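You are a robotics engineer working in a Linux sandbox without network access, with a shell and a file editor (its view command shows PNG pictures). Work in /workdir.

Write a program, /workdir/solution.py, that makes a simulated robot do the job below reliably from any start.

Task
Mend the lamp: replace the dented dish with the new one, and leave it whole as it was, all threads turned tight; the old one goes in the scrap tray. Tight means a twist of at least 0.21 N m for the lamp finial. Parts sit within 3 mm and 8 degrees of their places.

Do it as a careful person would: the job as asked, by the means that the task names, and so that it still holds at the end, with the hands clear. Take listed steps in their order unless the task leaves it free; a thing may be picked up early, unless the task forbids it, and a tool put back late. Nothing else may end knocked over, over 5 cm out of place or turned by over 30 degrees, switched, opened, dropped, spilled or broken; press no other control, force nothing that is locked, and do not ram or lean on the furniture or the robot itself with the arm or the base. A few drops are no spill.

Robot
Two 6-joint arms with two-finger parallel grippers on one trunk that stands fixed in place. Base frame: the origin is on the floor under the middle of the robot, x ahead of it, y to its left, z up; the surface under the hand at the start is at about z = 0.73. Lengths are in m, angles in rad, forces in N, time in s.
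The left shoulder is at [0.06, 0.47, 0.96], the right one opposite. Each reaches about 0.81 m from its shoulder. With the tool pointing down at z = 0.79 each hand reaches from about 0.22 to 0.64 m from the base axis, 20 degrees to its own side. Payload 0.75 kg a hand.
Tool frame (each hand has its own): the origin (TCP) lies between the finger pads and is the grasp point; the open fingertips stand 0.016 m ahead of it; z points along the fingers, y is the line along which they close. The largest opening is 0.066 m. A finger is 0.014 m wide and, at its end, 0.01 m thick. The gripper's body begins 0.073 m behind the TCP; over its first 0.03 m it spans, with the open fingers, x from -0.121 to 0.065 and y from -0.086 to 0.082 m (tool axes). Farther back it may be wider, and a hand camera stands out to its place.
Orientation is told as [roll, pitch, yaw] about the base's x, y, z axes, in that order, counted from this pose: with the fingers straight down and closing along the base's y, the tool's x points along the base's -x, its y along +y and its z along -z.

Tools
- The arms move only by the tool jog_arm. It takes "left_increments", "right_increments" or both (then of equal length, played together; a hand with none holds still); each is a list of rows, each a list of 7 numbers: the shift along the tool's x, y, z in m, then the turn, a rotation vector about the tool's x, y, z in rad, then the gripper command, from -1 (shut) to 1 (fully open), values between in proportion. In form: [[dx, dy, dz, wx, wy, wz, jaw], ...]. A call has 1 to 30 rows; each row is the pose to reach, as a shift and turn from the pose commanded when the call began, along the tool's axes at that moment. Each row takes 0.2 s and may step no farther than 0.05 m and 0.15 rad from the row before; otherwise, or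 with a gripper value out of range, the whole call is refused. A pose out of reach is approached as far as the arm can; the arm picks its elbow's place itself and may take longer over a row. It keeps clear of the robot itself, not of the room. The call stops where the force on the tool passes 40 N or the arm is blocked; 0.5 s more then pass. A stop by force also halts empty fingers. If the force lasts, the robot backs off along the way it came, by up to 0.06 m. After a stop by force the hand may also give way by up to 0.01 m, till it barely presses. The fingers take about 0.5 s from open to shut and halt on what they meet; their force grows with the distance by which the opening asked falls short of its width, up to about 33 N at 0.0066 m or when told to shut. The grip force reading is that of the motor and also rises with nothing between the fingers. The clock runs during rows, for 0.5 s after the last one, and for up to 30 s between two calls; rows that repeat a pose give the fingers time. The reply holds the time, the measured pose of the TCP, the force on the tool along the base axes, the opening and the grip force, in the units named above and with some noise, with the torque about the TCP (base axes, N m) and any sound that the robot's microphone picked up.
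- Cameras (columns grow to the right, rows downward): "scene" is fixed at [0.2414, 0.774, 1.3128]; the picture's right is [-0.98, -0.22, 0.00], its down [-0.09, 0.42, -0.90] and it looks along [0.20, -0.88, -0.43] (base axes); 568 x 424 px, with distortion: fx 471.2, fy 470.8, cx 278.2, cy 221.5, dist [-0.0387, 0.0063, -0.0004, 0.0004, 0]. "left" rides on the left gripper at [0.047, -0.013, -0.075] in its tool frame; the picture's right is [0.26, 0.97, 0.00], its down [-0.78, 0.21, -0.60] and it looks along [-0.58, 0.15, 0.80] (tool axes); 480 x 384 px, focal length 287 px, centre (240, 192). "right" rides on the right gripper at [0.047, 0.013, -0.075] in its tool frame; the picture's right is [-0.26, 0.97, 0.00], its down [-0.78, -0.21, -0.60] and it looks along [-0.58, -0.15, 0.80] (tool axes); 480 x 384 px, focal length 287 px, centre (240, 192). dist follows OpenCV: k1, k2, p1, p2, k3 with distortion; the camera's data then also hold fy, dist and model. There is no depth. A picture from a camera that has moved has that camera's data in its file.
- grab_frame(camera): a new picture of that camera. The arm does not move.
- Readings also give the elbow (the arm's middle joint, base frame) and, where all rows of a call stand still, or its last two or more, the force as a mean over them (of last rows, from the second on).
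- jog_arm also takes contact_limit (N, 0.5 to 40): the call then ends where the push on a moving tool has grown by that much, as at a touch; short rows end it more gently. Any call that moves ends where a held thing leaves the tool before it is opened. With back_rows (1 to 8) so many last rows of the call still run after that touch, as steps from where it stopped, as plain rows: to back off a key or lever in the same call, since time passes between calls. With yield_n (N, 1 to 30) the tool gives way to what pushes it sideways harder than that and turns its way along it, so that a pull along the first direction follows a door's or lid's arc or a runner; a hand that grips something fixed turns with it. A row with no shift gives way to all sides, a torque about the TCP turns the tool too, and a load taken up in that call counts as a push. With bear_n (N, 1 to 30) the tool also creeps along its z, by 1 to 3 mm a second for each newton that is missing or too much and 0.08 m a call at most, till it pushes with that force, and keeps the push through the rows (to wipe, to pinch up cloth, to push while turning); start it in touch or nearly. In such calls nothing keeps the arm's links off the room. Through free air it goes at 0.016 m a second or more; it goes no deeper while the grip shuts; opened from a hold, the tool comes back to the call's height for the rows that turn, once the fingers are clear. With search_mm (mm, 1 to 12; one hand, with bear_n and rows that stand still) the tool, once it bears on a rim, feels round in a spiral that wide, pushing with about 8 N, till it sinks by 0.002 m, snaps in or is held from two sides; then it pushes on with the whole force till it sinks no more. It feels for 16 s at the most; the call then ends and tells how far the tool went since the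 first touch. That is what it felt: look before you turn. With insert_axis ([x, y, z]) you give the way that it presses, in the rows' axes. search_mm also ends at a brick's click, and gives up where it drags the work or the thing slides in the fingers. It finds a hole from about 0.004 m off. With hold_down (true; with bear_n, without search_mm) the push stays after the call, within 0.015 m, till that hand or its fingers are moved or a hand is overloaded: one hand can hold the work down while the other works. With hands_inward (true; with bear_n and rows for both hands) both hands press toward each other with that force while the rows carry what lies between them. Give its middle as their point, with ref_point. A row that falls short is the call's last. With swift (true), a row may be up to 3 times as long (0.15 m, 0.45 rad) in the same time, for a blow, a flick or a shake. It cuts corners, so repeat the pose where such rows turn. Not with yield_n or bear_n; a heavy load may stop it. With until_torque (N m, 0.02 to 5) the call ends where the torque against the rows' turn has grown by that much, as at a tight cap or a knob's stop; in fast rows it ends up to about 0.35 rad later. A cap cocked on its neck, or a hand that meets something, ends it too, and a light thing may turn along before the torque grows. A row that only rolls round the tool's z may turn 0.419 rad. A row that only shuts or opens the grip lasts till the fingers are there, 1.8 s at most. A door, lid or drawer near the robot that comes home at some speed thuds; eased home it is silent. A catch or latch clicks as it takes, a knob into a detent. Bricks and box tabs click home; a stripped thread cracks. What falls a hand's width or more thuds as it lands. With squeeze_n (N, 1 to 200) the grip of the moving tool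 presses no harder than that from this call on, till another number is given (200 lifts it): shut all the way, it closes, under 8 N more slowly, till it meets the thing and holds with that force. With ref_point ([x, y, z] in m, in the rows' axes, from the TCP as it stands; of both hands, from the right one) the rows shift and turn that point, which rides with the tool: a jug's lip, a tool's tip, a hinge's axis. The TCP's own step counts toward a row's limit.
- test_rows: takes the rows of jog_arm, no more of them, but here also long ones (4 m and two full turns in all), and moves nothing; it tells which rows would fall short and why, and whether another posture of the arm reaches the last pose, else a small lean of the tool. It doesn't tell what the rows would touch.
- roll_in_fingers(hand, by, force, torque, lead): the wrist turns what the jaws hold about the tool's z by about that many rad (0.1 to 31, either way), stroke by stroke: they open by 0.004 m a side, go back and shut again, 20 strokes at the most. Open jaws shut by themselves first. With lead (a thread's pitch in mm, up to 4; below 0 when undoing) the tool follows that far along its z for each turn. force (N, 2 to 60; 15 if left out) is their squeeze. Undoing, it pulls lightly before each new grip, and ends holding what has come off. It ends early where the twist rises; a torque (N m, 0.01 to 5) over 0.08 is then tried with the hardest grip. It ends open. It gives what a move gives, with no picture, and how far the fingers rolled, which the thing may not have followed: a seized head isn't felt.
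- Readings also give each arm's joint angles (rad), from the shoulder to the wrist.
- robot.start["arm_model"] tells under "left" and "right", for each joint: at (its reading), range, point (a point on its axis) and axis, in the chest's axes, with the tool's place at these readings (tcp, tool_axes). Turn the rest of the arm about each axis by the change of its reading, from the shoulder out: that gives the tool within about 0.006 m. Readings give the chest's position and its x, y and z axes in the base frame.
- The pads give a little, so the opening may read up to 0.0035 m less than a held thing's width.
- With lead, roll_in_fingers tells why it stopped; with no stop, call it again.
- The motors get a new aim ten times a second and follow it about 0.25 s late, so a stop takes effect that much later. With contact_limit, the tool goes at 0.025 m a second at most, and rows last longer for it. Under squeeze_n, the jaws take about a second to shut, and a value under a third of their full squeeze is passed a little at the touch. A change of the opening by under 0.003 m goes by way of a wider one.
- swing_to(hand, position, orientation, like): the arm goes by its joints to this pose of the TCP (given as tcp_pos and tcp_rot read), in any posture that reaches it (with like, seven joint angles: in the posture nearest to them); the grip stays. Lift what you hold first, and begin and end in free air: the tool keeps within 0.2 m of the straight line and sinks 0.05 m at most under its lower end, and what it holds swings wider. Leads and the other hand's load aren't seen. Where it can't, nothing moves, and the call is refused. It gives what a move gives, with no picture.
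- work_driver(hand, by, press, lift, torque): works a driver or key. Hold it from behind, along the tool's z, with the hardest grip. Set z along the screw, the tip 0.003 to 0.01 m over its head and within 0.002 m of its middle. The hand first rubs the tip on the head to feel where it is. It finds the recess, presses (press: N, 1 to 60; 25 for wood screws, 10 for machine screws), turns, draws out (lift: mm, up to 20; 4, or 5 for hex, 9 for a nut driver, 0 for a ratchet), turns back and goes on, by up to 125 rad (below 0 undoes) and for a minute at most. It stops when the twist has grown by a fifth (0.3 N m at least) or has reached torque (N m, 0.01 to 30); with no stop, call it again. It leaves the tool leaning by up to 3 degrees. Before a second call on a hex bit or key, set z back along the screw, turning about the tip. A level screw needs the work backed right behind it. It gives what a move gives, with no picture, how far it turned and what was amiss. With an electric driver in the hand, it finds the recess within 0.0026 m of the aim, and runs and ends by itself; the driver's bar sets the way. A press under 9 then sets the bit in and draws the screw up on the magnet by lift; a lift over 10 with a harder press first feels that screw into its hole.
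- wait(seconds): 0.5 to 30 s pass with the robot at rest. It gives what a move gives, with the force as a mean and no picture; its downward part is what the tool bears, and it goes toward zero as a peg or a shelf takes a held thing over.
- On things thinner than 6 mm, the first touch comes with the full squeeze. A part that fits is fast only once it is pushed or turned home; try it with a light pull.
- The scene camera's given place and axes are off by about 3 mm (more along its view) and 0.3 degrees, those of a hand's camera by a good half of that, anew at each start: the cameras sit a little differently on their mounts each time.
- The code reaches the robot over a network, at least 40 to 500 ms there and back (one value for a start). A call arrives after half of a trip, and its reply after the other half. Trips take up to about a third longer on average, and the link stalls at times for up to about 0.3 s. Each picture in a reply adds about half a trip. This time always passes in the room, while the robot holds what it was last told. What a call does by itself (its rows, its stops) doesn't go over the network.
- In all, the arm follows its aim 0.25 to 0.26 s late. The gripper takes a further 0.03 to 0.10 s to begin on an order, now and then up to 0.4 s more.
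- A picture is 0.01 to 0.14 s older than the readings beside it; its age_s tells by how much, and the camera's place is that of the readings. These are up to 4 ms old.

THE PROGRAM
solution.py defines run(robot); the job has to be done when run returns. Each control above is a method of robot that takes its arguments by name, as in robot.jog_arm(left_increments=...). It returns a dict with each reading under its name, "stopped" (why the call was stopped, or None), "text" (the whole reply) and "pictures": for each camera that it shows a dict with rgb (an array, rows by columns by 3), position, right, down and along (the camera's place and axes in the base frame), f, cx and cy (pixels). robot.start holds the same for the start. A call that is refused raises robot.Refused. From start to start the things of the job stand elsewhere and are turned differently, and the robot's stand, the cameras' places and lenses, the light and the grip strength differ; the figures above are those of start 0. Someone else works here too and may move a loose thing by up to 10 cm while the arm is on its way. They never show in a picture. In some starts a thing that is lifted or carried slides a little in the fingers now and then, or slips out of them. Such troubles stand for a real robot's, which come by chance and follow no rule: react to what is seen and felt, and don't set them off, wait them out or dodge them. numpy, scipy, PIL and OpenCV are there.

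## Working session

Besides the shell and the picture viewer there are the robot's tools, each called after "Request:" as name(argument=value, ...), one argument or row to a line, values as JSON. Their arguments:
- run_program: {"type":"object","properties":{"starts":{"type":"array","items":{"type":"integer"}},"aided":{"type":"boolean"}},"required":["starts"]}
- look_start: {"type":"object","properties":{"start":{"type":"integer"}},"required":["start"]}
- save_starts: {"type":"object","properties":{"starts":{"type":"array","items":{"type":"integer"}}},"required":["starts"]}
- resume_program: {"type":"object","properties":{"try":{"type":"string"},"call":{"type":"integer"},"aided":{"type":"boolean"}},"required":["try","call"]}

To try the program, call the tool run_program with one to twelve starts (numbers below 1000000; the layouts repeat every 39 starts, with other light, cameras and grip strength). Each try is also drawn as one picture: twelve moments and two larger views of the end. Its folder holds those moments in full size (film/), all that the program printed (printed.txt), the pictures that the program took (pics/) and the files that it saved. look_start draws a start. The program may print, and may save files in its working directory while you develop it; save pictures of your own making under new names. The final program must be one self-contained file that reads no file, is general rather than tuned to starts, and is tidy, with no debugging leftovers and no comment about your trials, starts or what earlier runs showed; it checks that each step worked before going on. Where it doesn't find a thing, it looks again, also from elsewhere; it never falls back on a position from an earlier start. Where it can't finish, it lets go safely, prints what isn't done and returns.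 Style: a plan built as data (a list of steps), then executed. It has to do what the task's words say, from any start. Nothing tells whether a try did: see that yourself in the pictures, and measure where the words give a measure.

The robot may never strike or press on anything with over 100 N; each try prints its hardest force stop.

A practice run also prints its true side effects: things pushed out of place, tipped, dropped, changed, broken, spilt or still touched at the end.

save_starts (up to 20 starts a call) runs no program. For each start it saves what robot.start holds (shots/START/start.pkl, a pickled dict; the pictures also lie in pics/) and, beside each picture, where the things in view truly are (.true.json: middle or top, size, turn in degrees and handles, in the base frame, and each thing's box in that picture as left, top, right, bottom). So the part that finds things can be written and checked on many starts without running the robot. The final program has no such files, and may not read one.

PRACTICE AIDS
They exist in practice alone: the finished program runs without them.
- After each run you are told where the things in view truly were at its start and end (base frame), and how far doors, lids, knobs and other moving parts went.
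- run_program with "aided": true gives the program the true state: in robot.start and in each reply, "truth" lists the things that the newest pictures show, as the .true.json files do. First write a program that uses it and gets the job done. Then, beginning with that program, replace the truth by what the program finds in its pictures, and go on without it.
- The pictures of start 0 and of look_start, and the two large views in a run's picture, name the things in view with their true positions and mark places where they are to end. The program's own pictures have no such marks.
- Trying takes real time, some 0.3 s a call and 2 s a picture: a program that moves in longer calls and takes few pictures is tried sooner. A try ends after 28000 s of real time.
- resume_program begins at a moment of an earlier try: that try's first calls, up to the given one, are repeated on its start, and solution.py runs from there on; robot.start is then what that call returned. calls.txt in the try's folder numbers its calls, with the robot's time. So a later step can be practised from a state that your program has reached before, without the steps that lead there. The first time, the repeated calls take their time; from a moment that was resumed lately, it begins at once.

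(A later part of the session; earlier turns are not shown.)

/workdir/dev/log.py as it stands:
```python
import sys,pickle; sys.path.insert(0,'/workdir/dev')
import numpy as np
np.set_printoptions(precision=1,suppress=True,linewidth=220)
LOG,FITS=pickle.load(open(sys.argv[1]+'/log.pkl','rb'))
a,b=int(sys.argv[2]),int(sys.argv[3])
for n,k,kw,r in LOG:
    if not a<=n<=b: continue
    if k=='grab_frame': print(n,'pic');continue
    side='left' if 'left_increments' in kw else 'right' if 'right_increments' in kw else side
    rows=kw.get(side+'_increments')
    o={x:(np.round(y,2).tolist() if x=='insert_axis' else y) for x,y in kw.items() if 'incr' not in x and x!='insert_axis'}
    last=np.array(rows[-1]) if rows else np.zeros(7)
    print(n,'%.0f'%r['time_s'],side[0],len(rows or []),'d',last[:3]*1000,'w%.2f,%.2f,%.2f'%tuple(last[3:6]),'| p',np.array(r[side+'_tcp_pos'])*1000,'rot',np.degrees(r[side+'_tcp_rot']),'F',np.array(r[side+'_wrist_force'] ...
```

```bash
cd /workdir; sed -n 1,25p dev/src/e_job.py; cat dev/harness.py; python dev/log.py runs/034_start130 90 125
```

```text
# ---------------------------------------------------------------- what is where

CELL = 0.005
GRID = np.stack(np.meshgrid(np.arange(0.1, 0.85, CELL), np.arange(-0.7, 0.6, CELL), [0.0], indexing='ij'), -1)[:, :, 0]
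# Hand poses for an overview (x, y to the arm's own side, z, outward lean), and for waiting.
OVERVIEWS = [(0.25, 0.17, 1.17, -0.12), (0.35, 0.17, 1.17, 0.12), (0.3, 0.34, 1.15, 0.0), (0.43, 0.14, 1.1, 0.2)]
REST = (0.27, 0.42, 1.12, 0.0)
# Radius and height of the patch that a standing thing makes on the red board.
PATCH = {'lamp': (0.057, 0.005), 'tray': (0.08, 0.02), 'new dish': (0.052, 0.022), 'dented dish': (0.052, 0.022),
         'short stem': (0.018, 0.02), 'collar': (0.021, 0.015), 'finial': (0.017, 0.02)}
# What a fit needs in a search of the whole board: score, on_red and merit.
CONVINCING = {'lamp': (0.45, 0.0, 30), 'tray': (0.62, 0.45, 25), 'new dish': (0.45, 0.2, 25), 'dented dish': (0.4, 0.0, 25),
              'short stem': (0.5, -1, 22), 'collar': (0.5, -1, 22), 'finial': (0.5, -1, 22)}
SURE, FAIR = 0.45, 0.36     # the score of a fit near a known place that ends the search, and the least that will do
# Scopes of such a fit: how far the thing may have shifted, how far the hand's aim may be off, and whether it may have turned.
SAME, NEAR, WIDE = (0.003, 0.012, False), (0.012, 0.035, False), (0.02, 0.035, True)
HEADINGS = np.arange(30) * TURN / 30
THREAD = 6 * TURN     # of the finial, from tight to free
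SLOPE = 0.4           # the tilt of a part that stands in a dish


def hand_pose(p, heading, lean):
    """Fingers down, leaning toward the heading, and closing across it."""
    return Pose(p, euler('ZY', [heading, np.pi - lean]))

"""dev only: logs replies, pictures and fits"""
import sys,os,pickle,time,traceback; sys.path.insert(0,'/workdir/dev')
import numpy as np,cv2
np.set_printoptions(precision=1,suppress=True,linewidth=200)
LOG=[];T={};S={'n':0,'t':0,'pic':0}
OUT=[]
def say(*a):
    if not OUT: OUT.append(open('dev.txt','a'))
    print('%3d %5.0f'%(S['n'],S['t']),*a,flush=True,file=OUT[0])
class Spy:
    def __init__(s,robot): s._r=robot;s.start=robot.start;s.Refused=robot.Refused;s.note(robot.start)
    def note(s,r):
        S['t']=r.get('time_s',S['t'])
        for t in r.get('truth',[]):
            if 'centre' in t:
                o=T.get(t['name'])
                if o and t['name'] in('lamp foot','scrap tray') and np.linalg.norm(np.subtract(o['centre'],t['centre']))>.01: say('TRUTH MOVED',t['name'],o['centre'],t['centre'])
                T[t['name']]=dict(t,n=S['n'])
    def slip(s,kw):
        key=next(k for k in kw if k.endswith('_increments'));rows=kw[key]
        if S.get('slip') is None or not getattr(S['job'],key[:-11]).load or 'bear_n' in kw: return None
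        p=np.zeros(3)
        for i,row in enumerate(rows):
            S['slip']-=np.linalg.norm(np.array(row[:3])-p);p=np.array(row[:3])
            if S['slip']<0:
                more=(rows[i:]+[rows[-1]]*3)[:3]
                kw[key]=rows[:min(i,27)]+[r[:6]+[1.0] for r in more];S['slip']=None
                return key
    def __getattr__(s,k):
        f=getattr(s._r,k)
        def g(**kw):
            cut=s.slip(kw) if k=='jog_arm' else None
            r=f(**kw);S['n']+=1;s.note(r)
            if cut:
                LOG.append((S['n'],k,kw,{a:b for a,b in r.items() if a!='pictures'}));say('INJECTED slip',r['text'][-60:].replace('\n',' ') if 'thud' in r['text'] else '')
                kw={cut:[[0,0,0,0,0,0,-1]]};r=f(**kw);S['n']+=1;r['stopped']='the held thing left the tool (injected)'
            LOG.append((S['n'],k,kw,{a:b for a,b in r.items() if a!='pictures'}))
            if k=='grab_frame': S['pic']=S['n']
            if r.get('stopped'): say('STOP',r['stopped'][:110])
            ex=[l for l in r['text'].split('\n') if not l.startswith(('stops so far','left_','right_','chest','time_s','left joints','right joints','taken','stopped','truth','head pan'))]
            if ex and k!='grab_frame': say('TEXT',str(ex)[:200])
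            return r
        return g
FITS=[]
def draw(P,model,pose,txt=''):
    im=P.rgb[:,:,::-1].copy();im[P.free==0]=im[P.free==0]//2+np.array([50,0,0],'u1')
    F=P.outline(model,pose,4.0)
    if len(F):
        _,uv,_=P.lines(F,pose)
        for u in uv[np.abs(uv).max(1)<1000]: cv2.circle(im,tuple(np.round(u*8).astype(int)),4,(0,255,0),-1,cv2.LINE_AA,3)
    cv2.putText(im,txt,(3,378),0,.5,(0,255,255),1);return im
def install(sol):
    os.makedirs('fits',exist_ok=True)
    orig=sol.Picture.search
    def label(model):
        return '+'.join(next((n for n,v in sol.SHAPES.items() if any(x is sh for x in v)),'fingers')[:6] for sh,_ in model if not isinstance(sh,sol.Bowl)).replace(' ','')
    def search(P,model,priors,spread,*a,**k):
        t=time.time();fit=orig(P,model,priors,spread,*a,**k);lab=label(model)
        desc=[(next(((n,i) for n,v in sol.SHAPES.items() for i,x in enumerate(v) if x is sh),None),lv) for sh,lv in model]
        FITS.append(dict(pic=S['pic'],model=desc,tool=(P.tool.p,P.tool.R),camera=(P.camera.p,P.camera.R),priors=[(p.p,p.R) for p in priors],spread=spread,fit=(fit.pose.p,fit.pose.R,fit.score,fit.count),free=cv2.imencode('.png',P.free)[1],truth=dict(T)))
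        if fit.score>.3: cv2.imwrite('fits/%03d_%03d_%s.jpg'%(S['pic'],len(FITS),lab),draw(P,model,fit.pose,'%d %s %.2f %d'%(S['pic'],lab,fit.score,fit.count)))
        if fit.score>.4 or len(priors)==1: say('  fit',lab,'%.2f'%fit.score,fit.count,'d',(fit.pose.p-priors[0].p)*1000,np.degrees(sol.rotvec(fit.pose.R@priors[0].R.T)),'%.1fs'%(time.time()-t))
        return fit
    sol.Picture.search=search
    acc=sol.Job.accept
    N={'lamp':('lamp foot',.1015),'tray':('scrap tray',.012),'new dish':('dish',.02),'dented dish':('dented dish',.02),'short stem':('short stem',.018),'collar':('lotus collar',.009),'finial':('lamp finial',.026)}
    def accept(job,arm,picture,name,fit):
        acc(job,arm,picture,name,fit);t=T.get(N[name][0])
        say(' seen',arm.side[0],name,(job.at[name].p*1000).round(1),'err',(job.at[name].p+[0,0,N[name][1]]-t['centre'])*1000 if t else None,'E',np.degrees(sol.rotvec(arm.true_turn)))
    sol.Job.accept=accept
    sr=sol.Job.sight_rod
    def sight_rod(job,arm):
        sr(job,arm);t=T.get(N[arm.load][0]);c=T.get('lamp foot')
        say(' off_tip',arm.load,job.off_tip(arm)*1000,'true',(np.subtract(t['centre'],c['centre'])-[0,0,N[arm.load][1]+.1015])*1000 if t and c else None)
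    sol.Job.sight_rod=sight_rod
def finish(job=None):
    pickle.dump((LOG,FITS),open('log.pkl','wb'))
    if job is not None: cv2.imwrite('bare.png',(job.board*(255-128*job.taken)).astype('u1')[::-1,::-1])

def save_state(job):
    os.makedirs('state',exist_ok=True)
    keep=[(a,a.robot,a.reply) for a in job.arms]
    for a in job.arms: a.robot=None;a.reply={k:v for k,v in a.reply.items() if k!='pictures'}
    pickle.dump(job,open('state/%03d.pkl'%S['n'],'wb'))
    for a,r,rep in keep: a.robot=r;a.reply=rep
def load_state(path,robot):
    job=pickle.load(open(path,'rb'))
    for a in job.arms: a.robot=robot
    return job

def dump_view(job,arm,tag):
    shot=arm.robot.grab_frame(camera=arm.side)['pictures'][arm.side]
    import sol
    arm.as_read=sol.camera_pose(shot)@arm.given_mount.inv
    os.makedirs('views',exist_ok=True)
    pickle.dump(dict(png=cv2.imencode('.png',shot['rgb'])[1],shot={k:shot[k] for k in('f','cx','cy')},tool=arm.tool,mount=arm.mount,side=arm.side,at=dict(job.at),stack=list(job.stack),undone=job.undone,board=np.packbits(job.board),truth=dict(T),n=S['n'],tag=tag),open('views/%03d.pkl'%S['n'],'wb'))
90 190 r 1 d [0. 0. 0.] w0.00,0.00,0.00 | p [406.  -59.  969.3] rot [  -6.     1.6 -107.8] F [1.2 0.6 2.1] Tz 0.00 w 28.5 {'squeeze_n': 10} 
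91 194 r 15 d [0. 0. 0.] w0.00,0.00,-5.50 | p [406.2 -59.6 971.5] rot [  -5.5   -3.2 -152.6] F [ -9.  -10.3  -4.6] Tz -0.04 w 28.5  
92 196 r 7 d [ -1.2  -2.  -20.9] w-0.00,-0.00,0.00 | p [406.3 -59.4 987.5] rot [  -5.3   -3.6 -152.5] F [ 1.8  2.5 -0.3] Tz 0.03 w 28.5  
93 pic
94 197 r 1 d [0. 0. 0.] w0.00,0.00,0.00 | p [406.5 -59.4 986.7] rot [  -5.3   -3.5 -152.5] F [5.3 6.6 1.4] Tz 0.00 w 28.2 {'squeeze_n': 20} 
95 200 r 3 d [-52.9  21.6 -12.4] w0.00,0.01,-0.00 | p [ 369.7 -101.   998. ] rot [  -5.4   -3.3 -152.6] F [8.8 8.4 2.4] Tz 0.00 w 65.9  
96 203 r 1 d [0 0 0] w0.00,0.00,0.00 | p [ 369.3 -101.8  997.2] rot [  -5.4   -3.1 -152.5] F [7.1 8.7 1.8] Tz 0.00 w 0.0  the held thing left the tool (injected)
97 204 l 1 d [0. 0. 0.] w0.00,0.00,0.00 | p [ 268.5  418.7 1118.2] rot [0.7 2.3 0.1] F [ 1.3 -0.1 -0.9] Tz -0.01 w 66.2  
98 204 l 1 d [0. 0. 0.] w0.00,0.00,0.00 | p [ 268.5  418.7 1118.2] rot [0.7 2.3 0.1] F [-0.3 -0.7 -0.1] Tz 0.02 w 66.2  
99 205 r 1 d [0. 0. 0.] w0.00,0.00,0.00 | p [ 368.9 -102.5  998. ] rot [  -5.3   -3.4 -152.5] F [ 0.4  1.5 -3. ] Tz -0.05 w 26.1  
100 208 r 10 d [ -2.9  -8.2 -70.3] w-0.00,-0.01,-0.00 | p [ 370.  -101.7 1071.7] rot [  -5.3   -3.4 -152.1] F [-1.  -1.1 -2.8] Tz -0.02 w 26.1  
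101 209 r 1 d [0. 0. 0.] w0.00,0.00,0.00 | p [ 370.  -101.7 1071.8] rot [  -5.3   -3.4 -152.1] F [ 2.3  1.5 -1.1] Tz -0.02 w 65.8  
102 216 r 26 d [ 42.6 -14.2  23.7] w0.11,-0.00,2.42 | p [ 397.5  -70.  1053.2] rot [ 4.5 -6.  68.6] F [-7.3 -8.2 -2.9] Tz 0.01 w 65.8  
103 218 r 8 d [-3.4 -0.7  0.2] w0.00,-0.01,0.36 | p [ 401.4  -65.4 1048.7] rot [ 6.2 -4.5 47.8] F [5.8 5.5 3.3] Tz 0.02 w 65.8  
104 pic
105 223 r 5 d [-6.1 -0.7  1. ] w-0.00,0.01,-0.02 | p [ 403.2  -61.5 1052.6] rot [ 6.4 -4.2 49.4] F [-10.6 -11.2  -5.4] Tz -0.04 w 65.8  
106 pic
107 227 r 10 d [  4.4 -11.1  80.4] w0.01,0.09,0.00 | p [406.3 -61.1 966. ] rot [ 5.9  1.5 49.6] F [ 0.1  0.8 -0.3] Tz 0.04 w 65.8  
108 pic
109 230 r 5 d [-0.1  1.7 -5.2] w-0.00,-0.01,-0.01 | p [406.6 -59.3 968.4] rot [ 6.2  0.9 49.9] F [ 4.1  4.6 -0.1] Tz -0.02 w 65.8  
110 231 r 5 d [ 1.9 -0.  -2.8] w0.00,0.00,0.00 | p [404.7 -62.  974.1] rot [ 6.1  0.9 49.8] F [-6.4 -6.3 -3.5] Tz -0.06 w 65.8  
111 233 r 5 d [-1.5 -0.3  2.8] w0.00,0.00,-0.00 | p [406.  -60.4 971. ] rot [ 6.1  0.9 49.8] F [3.7 4.7 1.5] Tz -0.01 w 65.8  
112 235 r 8 d [0. 0. 0.] w0.00,0.00,2.75 | p [406.3 -59.9 970.5] rot [  -5.9    1.7 -107.4] F [7.8 8.1 2.6] Tz 0.00 w 65.8  
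113 pic
114 238 r 5 d [ 0.6 -0.9 -0.9] w0.01,-0.00,0.00 | p [405.5 -59.5 972. ] rot [  -6.4    1.5 -108. ] F [5.5 7.  2.3] Tz 0.04 w 65.8  
115 240 r 5 d [1.2 1.3 0.5] w-0.00,0.00,-0.00 | p [407.9 -58.7 971.5] rot [  -6.     1.4 -107.6] F [ 0.1  0.4 -0.4] Tz -0.01 w 65.8  
116 244 r 1 d [0. 0. 0.] w0.00,0.00,0.00 | p [406.5 -57.9 970.9] rot [  -6.2    1.4 -107.5] F [7.4 8.1 3.5] Tz -0.01 w 28.7 {'squeeze_n': 10} 
117 246 r 15 d [0. 0. 0.] w0.00,0.00,-5.50 | p [414.7 -67.6 969.1] rot [ 5.5  2.5 39.6] F [2.2 1.1 0.8] Tz 0.00 w 18.7  stopped in row 9 (right hand): the held thing left
118 247 l 1 d [0. 0. 0.] w0.00,0.00,0.00 | p [ 268.5  418.7 1118.2] rot [0.7 2.3 0.1] F [0.4 0.2 0.4] Tz 0.02 w 66.2  stopped in row 1 (right hand): the held thing left
119 248 l 1 d [0. 0. 0.] w0.00,0.00,0.00 | p [ 268.5  418.7 1118.2] rot [0.7 2.3 0.1] F [-0.4 -0.4 -0.6] Tz 0.00 w 66.2  
120 249 l 1 d [0. 0. 0.] w0.00,0.00,0.00 | p [ 268.5  418.7 1118.2] rot [0.7 2.3 0.1] F [ 0.2  0.2 -0.5] Tz -0.04 w 66.2  
121 250 r 1 d [0. 0. 0.] w0.00,0.00,0.00 | p [414.  -67.9 969.2] rot [ 5.3  2.7 39.4] F [-7.5 -8.3 -4.2] Tz 0.01 w 44.5  
122 252 r 10 d [  2.6   7.9 -74.2] w-0.01,-0.09,0.00 | p [ 415.7  -65.6 1040.5] rot [ 6.3 -2.4 38.3] F [5.5 6.8 2.8] Tz -0.01 w 44.5  
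123 253 r 1 d [0. 0. 0.] w0.00,0.00,0.00 | p [ 415.2  -66.7 1043.9] rot [ 6.2 -2.4 38.5] F [-8.  -7.7 -4.5] Tz -0.01 w 65.5  
124 257 r 6 d [ 9.7 10.3 -3.6] w-0.01,-0.02,-0.16 | p [ 401.1  -65.6 1046. ] rot [ 6.4 -4.2 47.5] F [-5.3 -5.7 -5.2] Tz 0.01 w 65.5  
125 pic
```

```bash
cd /workdir; sed -n 1,75p runs/034_start130/dev.txt | cut -c1-200
```

```text
  0     0 start 130 {'1': 0.04, '3': 0.13} /workdir/runs/034_start130
  0     0 ===== find the lamp, the new dish and the tray
  4     6   fit finger 0.75 226 d [-2.4 -0.1 -1.7] [-0.1  0.   0. ] 1.4s
  4     6   fit foot+foot+longs+dented+short+collar+finial 0.97 29 d [10.4  0.7  3.3] [-0.6 -0.4 47.1] 3.7s
  4     6  seen l lamp [400.8 -71.5 745. ] err [  2.8 -17.5  -0.5] E [0.4 0.6 0. ]
  4     6   fit tray 0.73 107 d [-1.1 14.8  0.4] [ 1.3  1.  91.5] 2.0s
  4     6   fit tray 0.49 26 d [20.3 -1.4  7.2] [-1.4 -1.4 60.8] 2.1s
  4     6  seen l tray [374.5 133.6 748.5] err [  7.5 -15.4   3.5] E [ 0.2 -0.8  0. ]
  6    14   fit finger 0.75 225 d [ 0.2 -1.1 -2.7] [ 0.  -0.   0.1] 1.5s
  6    14   fit foot+foot+longs+dented+short+collar+finial 0.58 98 d [5.  6.7 1.5] [ 2.6  0.1 50.5] 5.3s
  6    14  seen r lamp [372.1 -71.9 748.5] err [-25.9 -17.9   3. ] E [-2.4 -1.7  0. ]
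  6    14   fit tray 0.71 44 d [14.7  4.7  5.9] [-1.  -2.2 84.4] 1.1s
  6    14   fit dented 0.58 139 d [-1.1  0.8  4.8] [-0.2  0.  56.9] 1.5s
  6    14  seen r new dish [ 333.7 -258.1  749.6] err [-35.3 -13.1   4.6] E [-2.3 -1.7 -0. ]
  8    22   fit finger 0.83 226 d [-0.1 -0.   0. ] [-0.1  0.  -0. ] 1.8s
  8    22   fit tray 0.90 47 d [-18.4  16.3   5. ] [1.2 1.6 1.8] 1.3s
  8    22   fit tray 0.42 54 d [38.2  9.5  2.4] [ 0.5 -4.1  2.4] 1.4s
  8    22   fit tray 0.44 51 d [16.8  3.4  6.6] [ 0.8 -2.9  4.4] 0.8s
 10    30   fit finger 0.85 225 d [-0. -0. -0.] [0.  0.  0.1] 0.2s
 10    30   fit tray 0.44 67 d [ 35.4 -14.9  -2.7] [-1.6 -3.2 -3.6] 0.7s
 10    30   fit tray 0.46 73 d [18.2 -2.8  6.3] [-3.4 -2.2 86.1] 0.3s
 10    30   fit tray 0.66 22 d [-18.8  -4.9   1.5] [ 0.2  1.9 39.9] 0.2s
 10    30   fit dented 0.62 38 d [-2.1 -0.2 -0.1] [ 0.1  0.2 57.5] 0.3s
 10    30 ===== unscrew the finial
 13    44   fit foot+foot+longs+dented+short+collar+finial 0.69 484 d [ 5.4 11.  -1.2] [ 0.5  3.6 -4. ] 2.9s
 13    44  seen r lamp [396.  -63.9 748.1] err [-2.  -9.9  2.6] E [-3.  -5.3 -0.1]
 15    48   fit foot+foot+longs+dented+short+collar+finial 0.67 428 d [0.7 0.6 1. ] [-0.  -0.   0.7] 0.6s
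 15    48  seen r lamp [396.6 -63.1 749.1] err [-1.4 -9.1  3.6] E [-3.  -5.3 -0.1]
 17    52   fit foot+foot+longs+dented+short+collar+finial 0.65 657 d [-0.7  2.4  0.3] [ 0.2  0.  -1.8] 0.8s
 17    52  seen r lamp [396.  -61.4 749.4] err [-2.  -7.4  3.9] E [-3.2 -5.3 -0.1]
 22    61   fit foot+foot+longs+dented+short+collar+finial 0.66 683 d [0.7 2.8 0. ] [0.2 0.2 0.1] 0.6s
 22    61  seen r lamp [397.4 -59.4 749.4] err [-0.6 -5.4  3.9] E [-3.4 -5.5 -0.1]
 34    76   fit foot+foot+longs+dented+short+collar+finial 0.67 683 d [ 0.  -0.3  0.2] [-0.1  0.   0.5] 1.0s
 34    76  seen r lamp [397.6 -59.5 749.6] err [-1.4 -5.5  4.1] E [-3.3 -5.5 -0.1]
 42    92   fit foot+foot+longs+dented+short+collar+finial 0.67 701 d [ 5.5  0.  -0.2] [ 0.  -0.   5.9] 0.7s
 42    92  seen r lamp [403.  -59.5 749.4] err [-1.  -5.5  3.9] E [-3.3 -5.5 -0.1]
 49   107   fit foot+foot+longs+dented+short+collar+finial 0.67 695 d [0.6 0.5 0.3] [ 0.  -0.1  0.5] 1.4s
 49   107  seen r lamp [403.3 -59.1 749.7] err [-0.7 -5.1  4.2] E [-3.3 -5.5 -0.1]
 62   131   fit foot+foot+longs+dented+short+collar+finial 0.66 672 d [ 2.8 -0.3 -0.3] [0.  0.  3.1] 0.8s
 62   131  seen r lamp [406.3 -59.3 749.5] err [-0.7 -5.3  4. ] E [-3.3 -5.5 -0.1]
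 74   154   fit foot+foot+longs+dented+short+collar+finial 0.68 677 d [0.5 0.2 0. ] [-0.  -0.   0.4] 0.8s
 74   154  seen r lamp [406.7 -59.  749.5] err [-0.3 -5.   4. ] E [-3.3 -5.5 -0.1]
 79   166   fit foot+foot+longs+dented+short+collar+finial 0.66 691 d [-0.5 -0.1 -0.2] [-0.  0. -0.] 0.6s
 79   166  seen r lamp [406.3 -59.  749.2] err [-0.7 -6.   3.7] E [-3.3 -5.5 -0.1]
 89   185   fit foot+foot+longs+dented+short+collar+finial 0.68 676 d [0.9 0.8 0. ] [ 0.1 -0.1  0.1] 0.9s
 89   185  seen r lamp [406.9 -58.7 749.3] err [-1.1 -5.7  3.8] E [-3.4 -5.4 -0.1]
 93   196   fit finial 0.68 307 d [-1.4 -0.6  2.1] [ 0.   0.7 -0. ] 0.2s
 93   196   fit finial 0.68 306 d [-1.4 -0.6  2.2] [-0.   0.8 -0.1] 0.2s
 94   197 >> park right 
 95   200 INJECTED slip 
 96   200 STOP the held thing left the tool (injected)
 96   200 PRINT Could not unscrew the finial: the finial slipped out of the fingers
101   209 >> review_top finial 
103   218 >> check_top right finial 
104   218   fit foot+foot+longs+dented+short+collar 0.59 276 d [-1.4 -4.6 -0.4] [-0.3  0.1  1.2] 1.4s
104   218   fit foot+foot+longs+dented+short+collar+finial 0.69 399 d [-1.2 -4.4 -0.4] [-0.2  0.   1.3] 1.4s
104   218  seen r lamp [405.8 -62.2 748.9] err [-2.2 -9.2  3.4] E [-3.2 -5.5 -0.1]
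104   218 ===== unscrew the finial
106   223   fit foot+foot+longs+dented+short+collar+finial 0.69 398 d [ 0.4 -1.  -0.2] [-0.1 -0.1  0.4] 0.7s
106   223  seen r lamp [405.6 -62.5 748.7] err [-2.4 -9.5  3.2] E [-3.1 -5.3 -0.1]
108   227   fit foot+foot+longs+dented+short+collar+finial 0.67 675 d [0.4 1.9 0.6] [ 0.1 -0.1 -1.8] 1.1s
108   227  seen r lamp [405.6 -60.9 749.2] err [-2.4 -7.9  3.7] E [-3.2 -5.3 -0.1]
113   235   fit foot+foot+longs+dented+short+collar+finial 0.69 679 d [0.6 3.  0.2] [0.2 0.2 0.2] 1.3s
113   235  seen r lamp [407.1 -58.7 749.4] err [-0.9 -5.7  3.9] E [-3.4 -5.5 -0.1]
117   246 TRUTH MOVED lamp foot [0.408, -0.053, 0.847] [0.427, -0.051, 0.848]
117   246 STOP stopped in row 9 (right hand): the held thing left the tool; the commanded pose is now the measured one
117   246 PRINT Could not unscrew the finial: the None slipped out of the fingers
118   247 STOP stopped in row 1 (right hand): the held thing left the tool; the commanded pose is now the measured one
118   247 PRINT Could not unscrew the finial: the None slipped out of the fingers
123   253 >> review_top finial 
124   257 >> check_top right finial 
125   257   fit foot+foot+longs+dented+short+collar 0.38 328 d [18.4 -4.4 -0.9] [ 0.  -0.4 -4.6] 0.7s
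125   257   fit foot+foot+longs+dented+short+collar+finial 0.56 444 d [18.3 -4.7  0. ] [-0.  -0.5 -9.1] 0.7s
125   257  seen r lamp [422.9 -63.  749.2] err [ -3.1 -10.    3.7] E [-3.3 -5.  -0. ]
125   257 ===== unscrew the finial
```

```bash
cd /workdir; ls runs/034_start130/pics | head -40; sed -n 75,130p runs/034_start130/dev.txt | cut -c1-200;  python dev/log.py runs/034_start130 124 150
```

```text
000_left.json
000_left.png
000_right.json
000_right.png
000_scene.json
000_scene.png
005_left.json
005_left.png
008_right.json
008_right.png
011_left.json
011_left.png
014_right.json
014_right.png
019_right.json
019_right.png
021_right.json
021_right.png
024_right.json
024_right.png
030_right.json
030_right.png
045_right.json
045_right.png
056_right.json
056_right.png
065_right.json
065_right.png
081_right.json
081_right.png
096_right.json
096_right.png
102_right.json
102_right.png
114_right.json
114_right.png
119_right.json
119_right.png
132_right.json
132_right.png
125   257 ===== unscrew the finial
127   262   fit foot+foot+longs+dented+short+collar+finial 0.59 396 d [ 1.7  2.1 -0.7] [ 0.2 -0.3 -5.1] 3.4s
127   262  seen r lamp [423.9 -61.7 747.8] err [-2.1 -8.7  2.3] E [-3.4 -5.2 -0. ]
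129   266   fit foot+foot+longs+dented+short+collar+finial 0.67 680 d [-0.6  1.7  0.7] [  0.2   0.3 -14.4] 1.4s
129   266  seen r lamp [424.1 -61.1 748.5] err [-1.9 -8.1  3. ] E [-3.7 -5.4 -0. ]
134   275   fit foot+foot+longs+dented+short+collar+finial 0.70 637 d [-0.7  1.1 -1.4] [-0. -0.  0.] 2.0s
134   275  seen r lamp [423.3 -60.  747.1] err [-2.7 -7.   1.6] E [-3.6 -5.3 -0. ]
139   289   fit finial 0.60 295 d [0.2 1.  3.2] [ 1.1 -0.8  0.1] 1.4s
139   289   fit finial 0.61 295 d [0.2 1.  3.4] [ 1.5 -0.8  1.1] 1.3s
140   290 >> park right 
142   298   fit finial 0.59 295 d [-0.1 -0.1  0.2] [-0.3 -0.3  0. ] 0.9s
142   298   fit finial 0.59 297 d [-0.1 -0.1  0.2] [-0.3 -0.3  0.3] 0.6s
142   298 >> set_down right 
148   309   fit finial 0.61 184 d [ 2.6  2.9 -1.8] [ 0.5 -1.4  0. ] 0.5s
148   309  seen r finial [ 422.6 -376.   746.2] err [ 2.6 -3.   1.2] E [-4.2 -4.   0. ]
148   309 ===== take off the collar
148   309 >> pick right collar 
150   316   fit foot+foot+longs+dented+short+collar 0.72 373 d [ 0.3 -1.3  1.6] [0.1 0.2 0.7] 0.7s
150   316  seen r lamp [424.5 -61.7 748.8] err [-1.5 -8.7  3.3] E [-3.7 -5.6 -0. ]
152   319   fit foot+foot+longs+dented+short+collar 0.70 542 d [-0.2  0.9  0.3] [-0.   0.  -0.9] 1.1s
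152   319  seen r lamp [424.3 -60.8 749.1] err [-1.7 -7.8  3.6] E [-3.7 -5.6 -0. ]
155   325   fit collar 0.73 290 d [0.2 0.3 0.1] [ 0.   0.5 -0. ] 0.6s
155   325   fit collar 0.73 290 d [0.1 0.2 0.1] [-0.   0.5 -0.5] 0.7s
155   325 >> park right 
157   333   fit collar 0.81 299 d [ 0.2 -0.1  4.6] [-0.4 -0.6  0. ] 0.4s
157   333   fit collar 0.81 299 d [ 0.2 -0.1  4.6] [-0.4 -0.6  0.5] 0.3s
157   333 >> set_down right 
163   343   fit collar 0.84 197 d [ 0.8  2.5 -7.4] [-0.1 -1.3  0. ] 0.5s
163   343  seen r collar [ 305.7 -406.   747.2] err [ 1.7 -3.   2.2] E [-3.7 -4.3 -0. ]
163   343 ===== take off the short stem
163   343 >> pick right short stem 
165   351   fit foot+foot+longs+dented+short 0.73 370 d [ 0.3 -0.9  0.1] [-0.1  0.   0.8] 0.7s
165   351  seen r lamp [424.6 -61.3 749.2] err [-1.4 -8.3  3.7] E [-3.6 -5.6 -0. ]
167   355   fit foot+foot+longs+dented+short 0.61 581 d [0.2 1.  0.1] [ 0.  -0.1 -1.3] 2.5s
167   355  seen r lamp [424.3 -60.3 749.4] err [-1.7 -7.3  3.9] E [-3.7 -5.4 -0. ]
178   374   fit short 0.60 365 d [0.8 0.1 0.5] [-0.3 -0.9  0.1] 0.5s
178   374   fit short 0.60 365 d [0.9 0.2 0.5] [-0.1 -1.1  1.1] 0.3s
178   374 >> park right 
179   378 INJECTED slip 
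180   378 STOP the held thing left the tool (injected)
180   378 PRINT Could not take off the short stem: the short stem slipped out of the fingers
185   387 >> review_top short stem 
186   391 >> check_top right short stem 
187   391   fit foot+foot+longs+dented 0.72 310 d [-0.5 -0.8 -0.5] [0.  0.1 1.4] 0.5s
187   391   fit foot+foot+longs+dented+short 0.48 386 d [-5.2  0.4 -0. ] [0.7 2.5 1.9] 0.4s
187   391  seen r lamp [424.3 -61.2 748.9] err [-1.7 -8.2  3.4] E [-3.7 -5.5 -0. ]
187   391 >> find right short stem 
190   398   fit short 0.40 64 d [2.3 0.7 0.8] [ 0.1 -0.3 -0. ] 0.2s
190   398   fit short 0.75 80 d [ 3.7  2.  -0.9] [   4.2    2.3 -118. ] 3.4s
190   398   fit short 0.38 64 d [-1.  -1.2 -0.2] [-0.1  0.1 -0. ] 0.3s
190   398   fit short 0.74 80 d [-0.2 -0.  -0.5] [   4.     2.4 -118.1] 2.3s
190   398   fit short 0.30 41 d [ 0.5  9.6 -5.1] [ 1.  -0.   0.1] 0.1s
190   398   fit short 0.30 41 d [-0.1  1.8 -1.1] [0.2 0.  0. ] 0.1s
190   398   fit short 0.35 29 d [-7.5 -1.  -1.2] [-0.2  0.7 -0.1] 0.1s
190   398   fit short 0.32 23 d [-3.6 -0.7 -1. ] [-0.   0.3 -0.1] 0.1s
190   398  seen r short stem [ 362.2 -147.2  761.1] err [ 9.2 -7.2 19.1] E [-3.7 -5.5 -0. ]
124 257 r 6 d [ 9.7 10.3 -3.6] w-0.01,-0.02,-0.16 | p [ 401.1  -65.6 1046. ] rot [ 6.4 -4.2 47.5] F [-5.3 -5.7 -5.2] Tz 0.01 w 65.5  
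125 pic
126 262 r 5 d [ -7.2 -14.   -3.2] w0.01,-0.03,-0.01 | p [ 417.6  -68.8 1048.3] rot [ 5.9 -6.3 47.8] F [4.4 4.4 0.9] Tz -0.02 w 65.5  
127 pic
128 266 r 10 d [-0.3 -7.6 77.4] w-0.00,0.01,0.00 | p [420.7 -63.1 968.5] rot [ 6.2 -5.6 47.8] F [-3.5 -4.2 -3.7] Tz -0.01 w 65.5  
129 pic
130 269 r 5 d [-3.6 -0.6 -2.5] w-0.00,-0.01,0.00 | p [422.5 -60.6 973.9] rot [ 6.6 -5.9 47.7] F [-1.3 -2.5 -1.1] Tz 0.01 w 65.5  
131 271 r 5 d [ 0.8 -1.8  2.6] w0.00,-0.00,0.00 | p [424.9 -61.2 968.7] rot [ 6.3 -6.2 47.5] F [6.2 6.4 1.2] Tz 0.00 w 65.5  
132 272 r 5 d [ 1.4  0.9 -2.4] w-0.00,0.00,-0.00 | p [422.5 -61.7 970.6] rot [ 6.7 -5.8 47.8] F [6.9 7.7 2.2] Tz 0.02 w 65.5  
133 275 r 11 d [-0.8  0.5  5.6] w0.10,0.01,0.80 | p [423.6 -61.8 972.8] rot [ 4.1 -1.6  1.9] F [-6.4 -7.9 -2.1] Tz -0.02 w 65.5  
134 pic
135 279 r 5 d [ 0.9  1.5 -2. ] w-0.01,-0.01,-0.01 | p [422.5 -60.4 969.3] rot [ 3.8 -1.7  2.3] F [-6.5 -6.6 -3.4] Tz 0.01 w 65.5  
136 282 r 1 d [0. 0. 0.] w0.00,0.00,0.00 | p [422.4 -60.1 969.8] rot [ 3.9 -1.7  2.3] F [5.8 7.4 4. ] Tz -0.02 w 28.5 {'squeeze_n': 10} 
137 287 r 21 d [-1.3 -1.1  5.4] w-0.20,0.01,-1.59 | p [424.8 -61.6 971.5] rot [  5.  -10.9  92.7] F [-9.6 -9.9  0.4] Tz -0.15 w 28.7  
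138 289 r 7 d [ -4.8   3.1 -25.8] w0.01,-0.00,-0.00 | p [424.3 -61.8 986.7] rot [  5.5 -10.7  93.4] F [ 0.7 -0.4 -1.6] Tz 0.00 w 28.8  
139 pic
140 290 r 1 d [0. 0. 0.] w0.00,0.00,0.00 | p [424.4 -61.7 987. ] rot [  5.4 -10.7  93.4] F [ 0.6  0.8 -2. ] Tz 0.04 w 28.3 {'squeeze_n': 20} 
141 298 r 27 d [339.5  18.1  82.5] w0.18,0.01,1.67 | p [ 416.7 -377.4  847. ] rot [ 4.5 -0.5 -1.8] F [ 4.8  1.7 -1.5] Tz 0.06 w 28.3  
142 pic
143 302 r 9 d [-0.9 -8.  66.1] w-0.00,0.01,0.00 | p [ 417.4 -378.5  781.8] rot [ 5.  -0.1 -2. ] F [ 0.  -0.1 -0.7] Tz 0.08 w 28.3  
144 304 r 8 d [0. 0. 0.] w0.00,0.00,0.00 | p [ 419.5 -378.1  774.6] rot [ 5.1 -0.6 -2. ] F [-2.8  0.3  2.4] Tz 0.09 w 28.3 {'bear_n': 3} 
145 305 r 6 d [0. 0. 0.] w0.00,0.00,0.00 | p [ 419.8 -378.1  767.3] rot [ 5.1 -0.6 -2. ] F [-2.5 -0.7  2.4] Tz 0.06 w 28.3 {'bear_n': 3} 
146 306 r 1 d [0. 0. 0.] w0.00,0.00,0.00 | p [ 420.7 -377.7  767.4] rot [ 5.1 -0.9 -1.8] F [-0.2  0.3  3. ] Tz 0.06 w 66.1  
147 309 r 10 d [  7.3   4.6 -76.4] w0.00,0.00,0.00 | p [ 411.5 -380.8  838.7] rot [ 4.8 -0.3 -2.1] F [ 5.   0.2 -2.1] Tz 0.04 w 66.1  
148 pic
149 316 r 20 d [   2.6  329.1 -134.6] w-0.08,0.01,-0.87 | p [419.2 -64.7 996.5] rot [ 6.3 -4.4 47.6] F [-6.9 -6.6 -4.2] Tz -0.02 w 66.1  
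150 pic
```

```bash
cd /workdir; python dev/log.py runs/034_start132 85 150; grep -n "PRINT\|MOVED\|INJ\|STOP" runs/034_start132/dev.txt | head -20 | cut -c1-200
```

```text
85 191 r 15 d [0. 0. 0.] w0.00,0.00,-5.50 | p [347.4 -54.5 966.2] rot [   3.1   -2.  -147.7] F [ 0.1 -0.5 -0.8] Tz -0.01 w 28.6  
86 193 r 7 d [ -0.7   1.1 -21. ] w0.00,0.00,0.00 | p [347.2 -55.5 985.5] rot [   3.3   -2.4 -147.4] F [-0.7  0.9 -0.6] Tz -0.01 w 28.6  
87 pic
88 195 r 1 d [0. 0. 0.] w0.00,0.00,0.00 | p [348.  -54.3 985.4] rot [   3.1   -2.1 -147.4] F [5.7 7.9 1.4] Tz -0.05 w 28.2 {'squeeze_n': 20} 
89 199 r 6 d [ 14.   22.8 -22. ] w-0.01,-0.01,0.38 | p [ 371.4  -64.1 1015.7] rot [   3.5   -0.7 -169. ] F [0.4 0.9 3.4] Tz -0.04 w 66.1  
90 202 r 1 d [0 0 0] w0.00,0.00,0.00 | p [ 371.2  -64.  1012.7] rot [   3.7   -0.9 -169.3] F [-6.  -7.9 -2.5] Tz -0.02 w 0.3  the held thing left the tool (injected)
91 202 l 1 d [0. 0. 0.] w0.00,0.00,0.00 | p [ 271.9  419.3 1118.3] rot [ 1.2 -1.8 -0.3] F [0.6 0.3 0.6] Tz 0.02 w 65.8  
92 203 l 1 d [0. 0. 0.] w0.00,0.00,0.00 | p [ 271.9  419.3 1118.3] rot [ 1.2 -1.8 -0.3] F [-0.2  0.9  0.3] Tz 0.01 w 65.8  
93 204 r 1 d [0. 0. 0.] w0.00,0.00,0.00 | p [ 370.9  -64.7 1011.7] rot [   4.    -1.2 -169.4] F [ -8.2 -10.8  -4.6] Tz -0.03 w 26.0  
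94 207 r 10 d [ -2.8   5.5 -82.6] w0.09,0.10,-0.00 | p [ 371.3  -64.1 1089.7] rot [  -0.7    4.  -168.9] F [3.  3.5 1.4] Tz 0.06 w 26.0  
95 208 r 1 d [0. 0. 0.] w0.00,0.00,0.00 | p [ 371.5  -63.4 1088.9] rot [  -0.8    4.1 -168.9] F [6.2 9.2 5.2] Tz -0.04 w 65.8  
96 216 r 29 d [-26.1 -12.4  43.2] w-0.13,0.04,2.28 | p [ 345.8  -56.2 1050.4] rot [-2.   2.5 60.1] F [0.5 1.8 2.2] Tz 0.00 w 65.8  
97 pic
98 221 r 5 d [-2.3 -0.2  6.5] w-0.00,0.01,0.08 | p [ 347.4  -53.7 1037.5] rot [-2.2  3.5 55. ] F [ 7.5 10.8  4.2] Tz 0.01 w 65.8  
99 pic
100 225 r 9 d [-2.7  2.2 69.8] w-0.00,-0.01,-0.00 | p [346.8 -54.3 967.4] rot [-2.   3.2 55.3] F [6.5 9.6 2. ] Tz -0.03 w 65.8  
101 pic
102 229 r 5 d [ 0.7 -0.8  0.5] w0.00,-0.00,0.00 | p [347.  -57.3 968. ] rot [-2.4  3.2 55.1] F [-2.2 -3.2 -2.2] Tz -0.01 w 65.8  
103 230 r 5 d [-1.9  1.3  1.1] w-0.00,-0.00,-0.00 | p [346.8 -54.9 967.6] rot [-2.1  3.1 55.5] F [-4.8 -7.5 -3.5] Tz 0.02 w 65.8  
104 233 r 8 d [0. 0. 0.] w0.00,0.00,2.75 | p [347.5 -54.5 967.2] rot [   1.    -3.5 -102.2] F [6.9 8.8 2.5] Tz 0.00 w 65.8  
105 pic
106 238 r 1 d [0. 0. 0.] w0.00,0.00,0.00 | p [347.4 -54.8 967.2] rot [   1.    -3.5 -102.4] F [3.7 5.6 0.3] Tz 0.02 w 28.5 {'squeeze_n': 10} 
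107 242 r 15 d [0. 0. 0.] w0.00,0.00,-5.50 | p [351.4 -58.2 968.4] rot [   3.1   -1.8 -148.7] F [5.4 4.5 5.5] Tz -0.06 w 27.7  
108 244 r 7 d [ -0.7   1.1 -21. ] w-0.00,-0.00,0.00 | p [347.1 -57.3 987.2] rot [   3.5   -2.5 -147.8] F [-4.6 -6.5 -3.1] Tz 0.00 w 13.7  
109 pic
110 246 l 1 d [0. 0. 0.] w0.00,0.00,0.00 | p [ 271.9  419.3 1118.3] rot [ 1.2 -1.8 -0.3] F [-0.7 -0.5 -0.4] Tz 0.00 w 65.8  stopped in row 1 (right hand): the held thing left
111 247 l 1 d [0. 0. 0.] w0.00,0.00,0.00 | p [ 271.9  419.3 1118.3] rot [ 1.2 -1.8 -0.3] F [ 0.2  0.7 -0.3] Tz 0.01 w 65.8  
112 248 l 1 d [0. 0. 0.] w0.00,0.00,0.00 | p [ 271.9  419.3 1118.3] rot [ 1.2 -1.8 -0.3] F [ 1.4  0.7 -0.4] Tz -0.03 w 65.8  
113 249 r 1 d [0. 0. 0.] w0.00,0.00,0.00 | p [342.1 -53.7 988.5] rot [   3.1   -2.6 -147.3] F [0.8 1.2 0.8] Tz -0.03 w 40.0  
114 252 r 10 d [ -2.4   4.  -74.8] w0.01,0.03,-0.00 | p [ 344.8  -50.5 1060.3] rot [   2.6   -1.1 -147.1] F [1.5 4.  0.7] Tz -0.02 w 40.0  
115 253 r 1 d [0. 0. 0.] w0.00,0.00,0.00 | p [ 344.5  -51.  1060.2] rot [   2.6   -1.2 -147.1] F [4.5 7.4 4.2] Tz -0.02 w 66.0  
116 260 r 26 d [-1.2  3.4 10. ] w-0.00,0.00,2.40 | p [ 344.3  -54.5 1046.5] rot [-1.1  3.1 76. ] F [4.3 4.5 0.6] Tz 0.00 w 66.0  
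117 262 r 7 d [-1.7 -1.9  7.6] w-0.00,0.02,0.28 | p [ 346.6  -56.2 1047.4] rot [-1.8  2.6 59.5] F [4.8 7.3 4.9] Tz 0.01 w 66.0  
118 pic
119 268 r 5 d [-8.8 -8.6  2.2] w0.01,0.01,0.09 | p [ 359.   -53.8 1044.6] rot [-2.5  3.6 54.3] F [-3.9 -5.6 -2.3] Tz -0.01 w 66.0  
120 pic
121 272 r 10 d [-5.5  4.8 76.2] w-0.00,-0.02,-0.00 | p [358.9 -51.6 965. ] rot [-2.4  2.7 54.6] F [-3.5 -4.4 -3. ] Tz -0.01 w 66.0  
122 pic
123 276 r 5 d [ 1.4 -0.6 -2.1] w-0.00,0.01,0.00 | p [357.8 -52.8 967.5] rot [-2.3  3.4 54.3] F [0.7 0.7 1.1] Tz 0.00 w 66.0  
124 278 r 8 d [0. 0. 0.] w0.00,0.00,2.75 | p [357.8 -52.1 966.3] rot [   0.8   -3.8 -102.7] F [4.9 6.8 2.2] Tz -0.01 w 66.0  
125 pic
126 282 r 5 d [ 0.5  1.3 -0.8] w0.00,-0.01,0.00 | p [357.9 -52.9 971.4] rot [   0.7   -4.1 -103.6] F [ -7.2 -10.4  -3.2] Tz -0.02 w 66.0  
127 284 r 5 d [1.  0.1 4.3] w0.00,-0.00,-0.01 | p [358.3 -52.8 963.4] rot [   0.6   -4.3 -103.1] F [2.  3.5 0.1] Tz -0.04 w 66.0  
128 285 r 5 d [ 0.2 -0.2 -3.7] w-0.00,0.00,0.00 | p [359.1 -51.1 970.8] rot [   0.8   -3.8 -103.2] F [2.1 3.1 2.1] Tz -0.04 w 66.0  
129 287 r 5 d [-1.1 -0.7  3.8] w0.00,-0.01,-0.00 | p [359.  -51.1 968.6] rot [   0.8   -3.9 -103.1] F [2.2 3.5 2.5] Tz 0.00 w 66.0  
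130 288 r 5 d [-1.2 -0.5  1.6] w0.00,-0.01,0.00 | p [357.5 -53.4 963.7] rot [   0.5   -4.5 -103.1] F [1.3 1.7 0. ] Tz 0.01 w 66.0  
131 290 r 5 d [ 1.   0.5 -3.5] w-0.00,0.00,0.00 | p [358.7 -51.7 965.6] rot [   0.6   -4.4 -103.1] F [ 1.   1.6 -1.4] Tz 0.00 w 66.0  
132 294 r 1 d [0. 0. 0.] w0.00,0.00,0.00 | p [359.1 -52.2 965.9] rot [   0.6   -4.4 -103.2] F [0.3 0.7 0.7] Tz 0.04 w 28.3 {'squeeze_n': 10} 
133 298 r 15 d [0. 0. 0.] w0.00,0.00,-5.50 | p [358.5 -55.8 967.2] rot [   4.2   -3.1 -155.4] F [-2.  -3.8  0.7] Tz -0.01 w 19.6  stopped in row 15 (right hand): the held thing lef
134 298 l 1 d [0. 0. 0.] w0.00,0.00,0.00 | p [ 271.9  419.3 1118.3] rot [ 1.2 -1.8 -0.3] F [-0.2  0.8  0.8] Tz 0.01 w 65.8  
135 299 l 1 d [0. 0. 0.] w0.00,0.00,0.00 | p [ 271.9  419.3 1118.3] rot [ 1.2 -1.8 -0.3] F [-0.5 -0.4 -0.1] Tz -0.02 w 65.8  
136 300 r 1 d [0. 0. 0.] w0.00,0.00,0.00 | p [357.6 -53.8 966.8] rot [   4.    -2.8 -155.5] F [1.  2.2 2.1] Tz -0.05 w 46.1  
137 303 r 10 d [ -2.7   4.8 -74.7] w0.01,0.03,0.00 | p [ 359.9  -52.4 1037.5] rot [   3.3   -1.7 -155.3] F [6.8 9.6 2.9] Tz -0.03 w 46.1  
138 304 r 1 d [0. 0. 0.] w0.00,0.00,0.00 | p [ 360.4  -52.7 1037.4] rot [   3.4   -1.6 -155.4] F [6.8 9.4 3.5] Tz 0.02 w 65.8  
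139 313 r 26 d [ -3.3   1.7 -24.6] w0.04,-0.00,2.34 | p [ 357.6  -54.8 1062.1] rot [-1.8  1.9 70.6] F [7.4 9.7 4. ] Tz 0.02 w 65.8  
140 315 r 7 d [-4.9  1.5 25.8] w-0.01,0.05,0.18 | p [ 355.9  -51.5 1041.1] rot [-1.8  4.4 59.9] F [ -7.1 -10.2  -6.2] Tz 0.01 w 65.8  
141 pic
142 321 r 6 d [ -3.7 -13.3  -3.4] w0.00,-0.05,0.12 | p [ 370.5  -56.  1043.6] rot [-2.3  1.5 53.4] F [-6.6 -9.7 -7. ] Tz -0.03 w 65.8  
143 pic
144 325 r 10 d [-2.3  5.  76.3] w-0.00,0.03,0.00 | p [370.6 -52.  966.7] rot [-1.9  2.8 53.1] F [4.6 5.3 1.7] Tz 0.00 w 65.8  
145 pic
146 328 r 5 d [ 4.1 -0.6  0.1] w0.01,0.01,-0.00 | p [367.6 -56.7 965.4] rot [-2.4  3.6 53.5] F [-5.2 -6.9 -4.3] Tz 0.00 w 65.8  
147 330 r 5 d [-1.8 -0.1 -1.5] w-0.00,-0.01,0.00 | p [369.2 -53.8 967.3] rot [-2.1  3.  53.3] F [3.8 7.1 2.6] Tz -0.02 w 65.8  
148 332 r 5 d [ 1.4 -0.5  0.6] w0.00,0.00,0.00 | p [368.5 -56.1 964.9] rot [-2.3  3.6 53.3] F [-2.  -2.9 -2.9] Tz 0.00 w 65.8  
149 333 r 5 d [-0.7  0.2 -2. ] w-0.00,-0.01,0.00 | p [368.9 -55.5 967.9] rot [-2.3  3.  53.3] F [-4.1 -6.  -3.5] Tz 0.02 w 65.8  
150 336 r 8 d [0. 0. 0.] w0.00,0.00,2.75 | p [369.1 -54.8 966.5] rot [   1.    -3.4 -104. ] F [6.2 8.1 1.4] Tz -0.01 w 65.8  
51: 89   199 INJECTED slip 
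52: 90   199 STOP the held thing left the tool (injected)
53: 90   199 PRINT Could not unscrew the finial: the finial slipped out of the fingers
66:107   242 TRUTH MOVED lamp foot [0.342, -0.047, 0.847] [0.354, -0.045, 0.847]
69:109   244 PRINT Could not unscrew the finial: the finial is still on its thread
70:110   246 STOP stopped in row 1 (right hand): the held thing left the tool; the commanded pose is now the measured one
71:110   246 PRINT Could not unscrew the finial: the None slipped out of the fingers
84:133   298 TRUTH MOVED lamp foot [0.354, -0.045, 0.847] [0.366, -0.044, 0.849]
85:133   298 STOP stopped in row 15 (right hand): the held thing left the tool; the commanded pose is now the measured one
86:133   298 PRINT Could not unscrew the finial: the None slipped out of the fingers
208:291   693 INJECTED slip .0, 0.0, 0.0], [0.0, 1.0, 0.0], [0.0, 0.0, 1.0]] heard: thud
209:292   693 STOP the held thing left the tool (injected)
210:292   693 PRINT Could not put on the collar: the collar slipped out of the fingers
291:418   980 STOP stopped in row 15 (right hand): the torque grew by the amount asked; the commanded pose is now the measured on
306:469  1054 PRINT The lamp is mended.
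```

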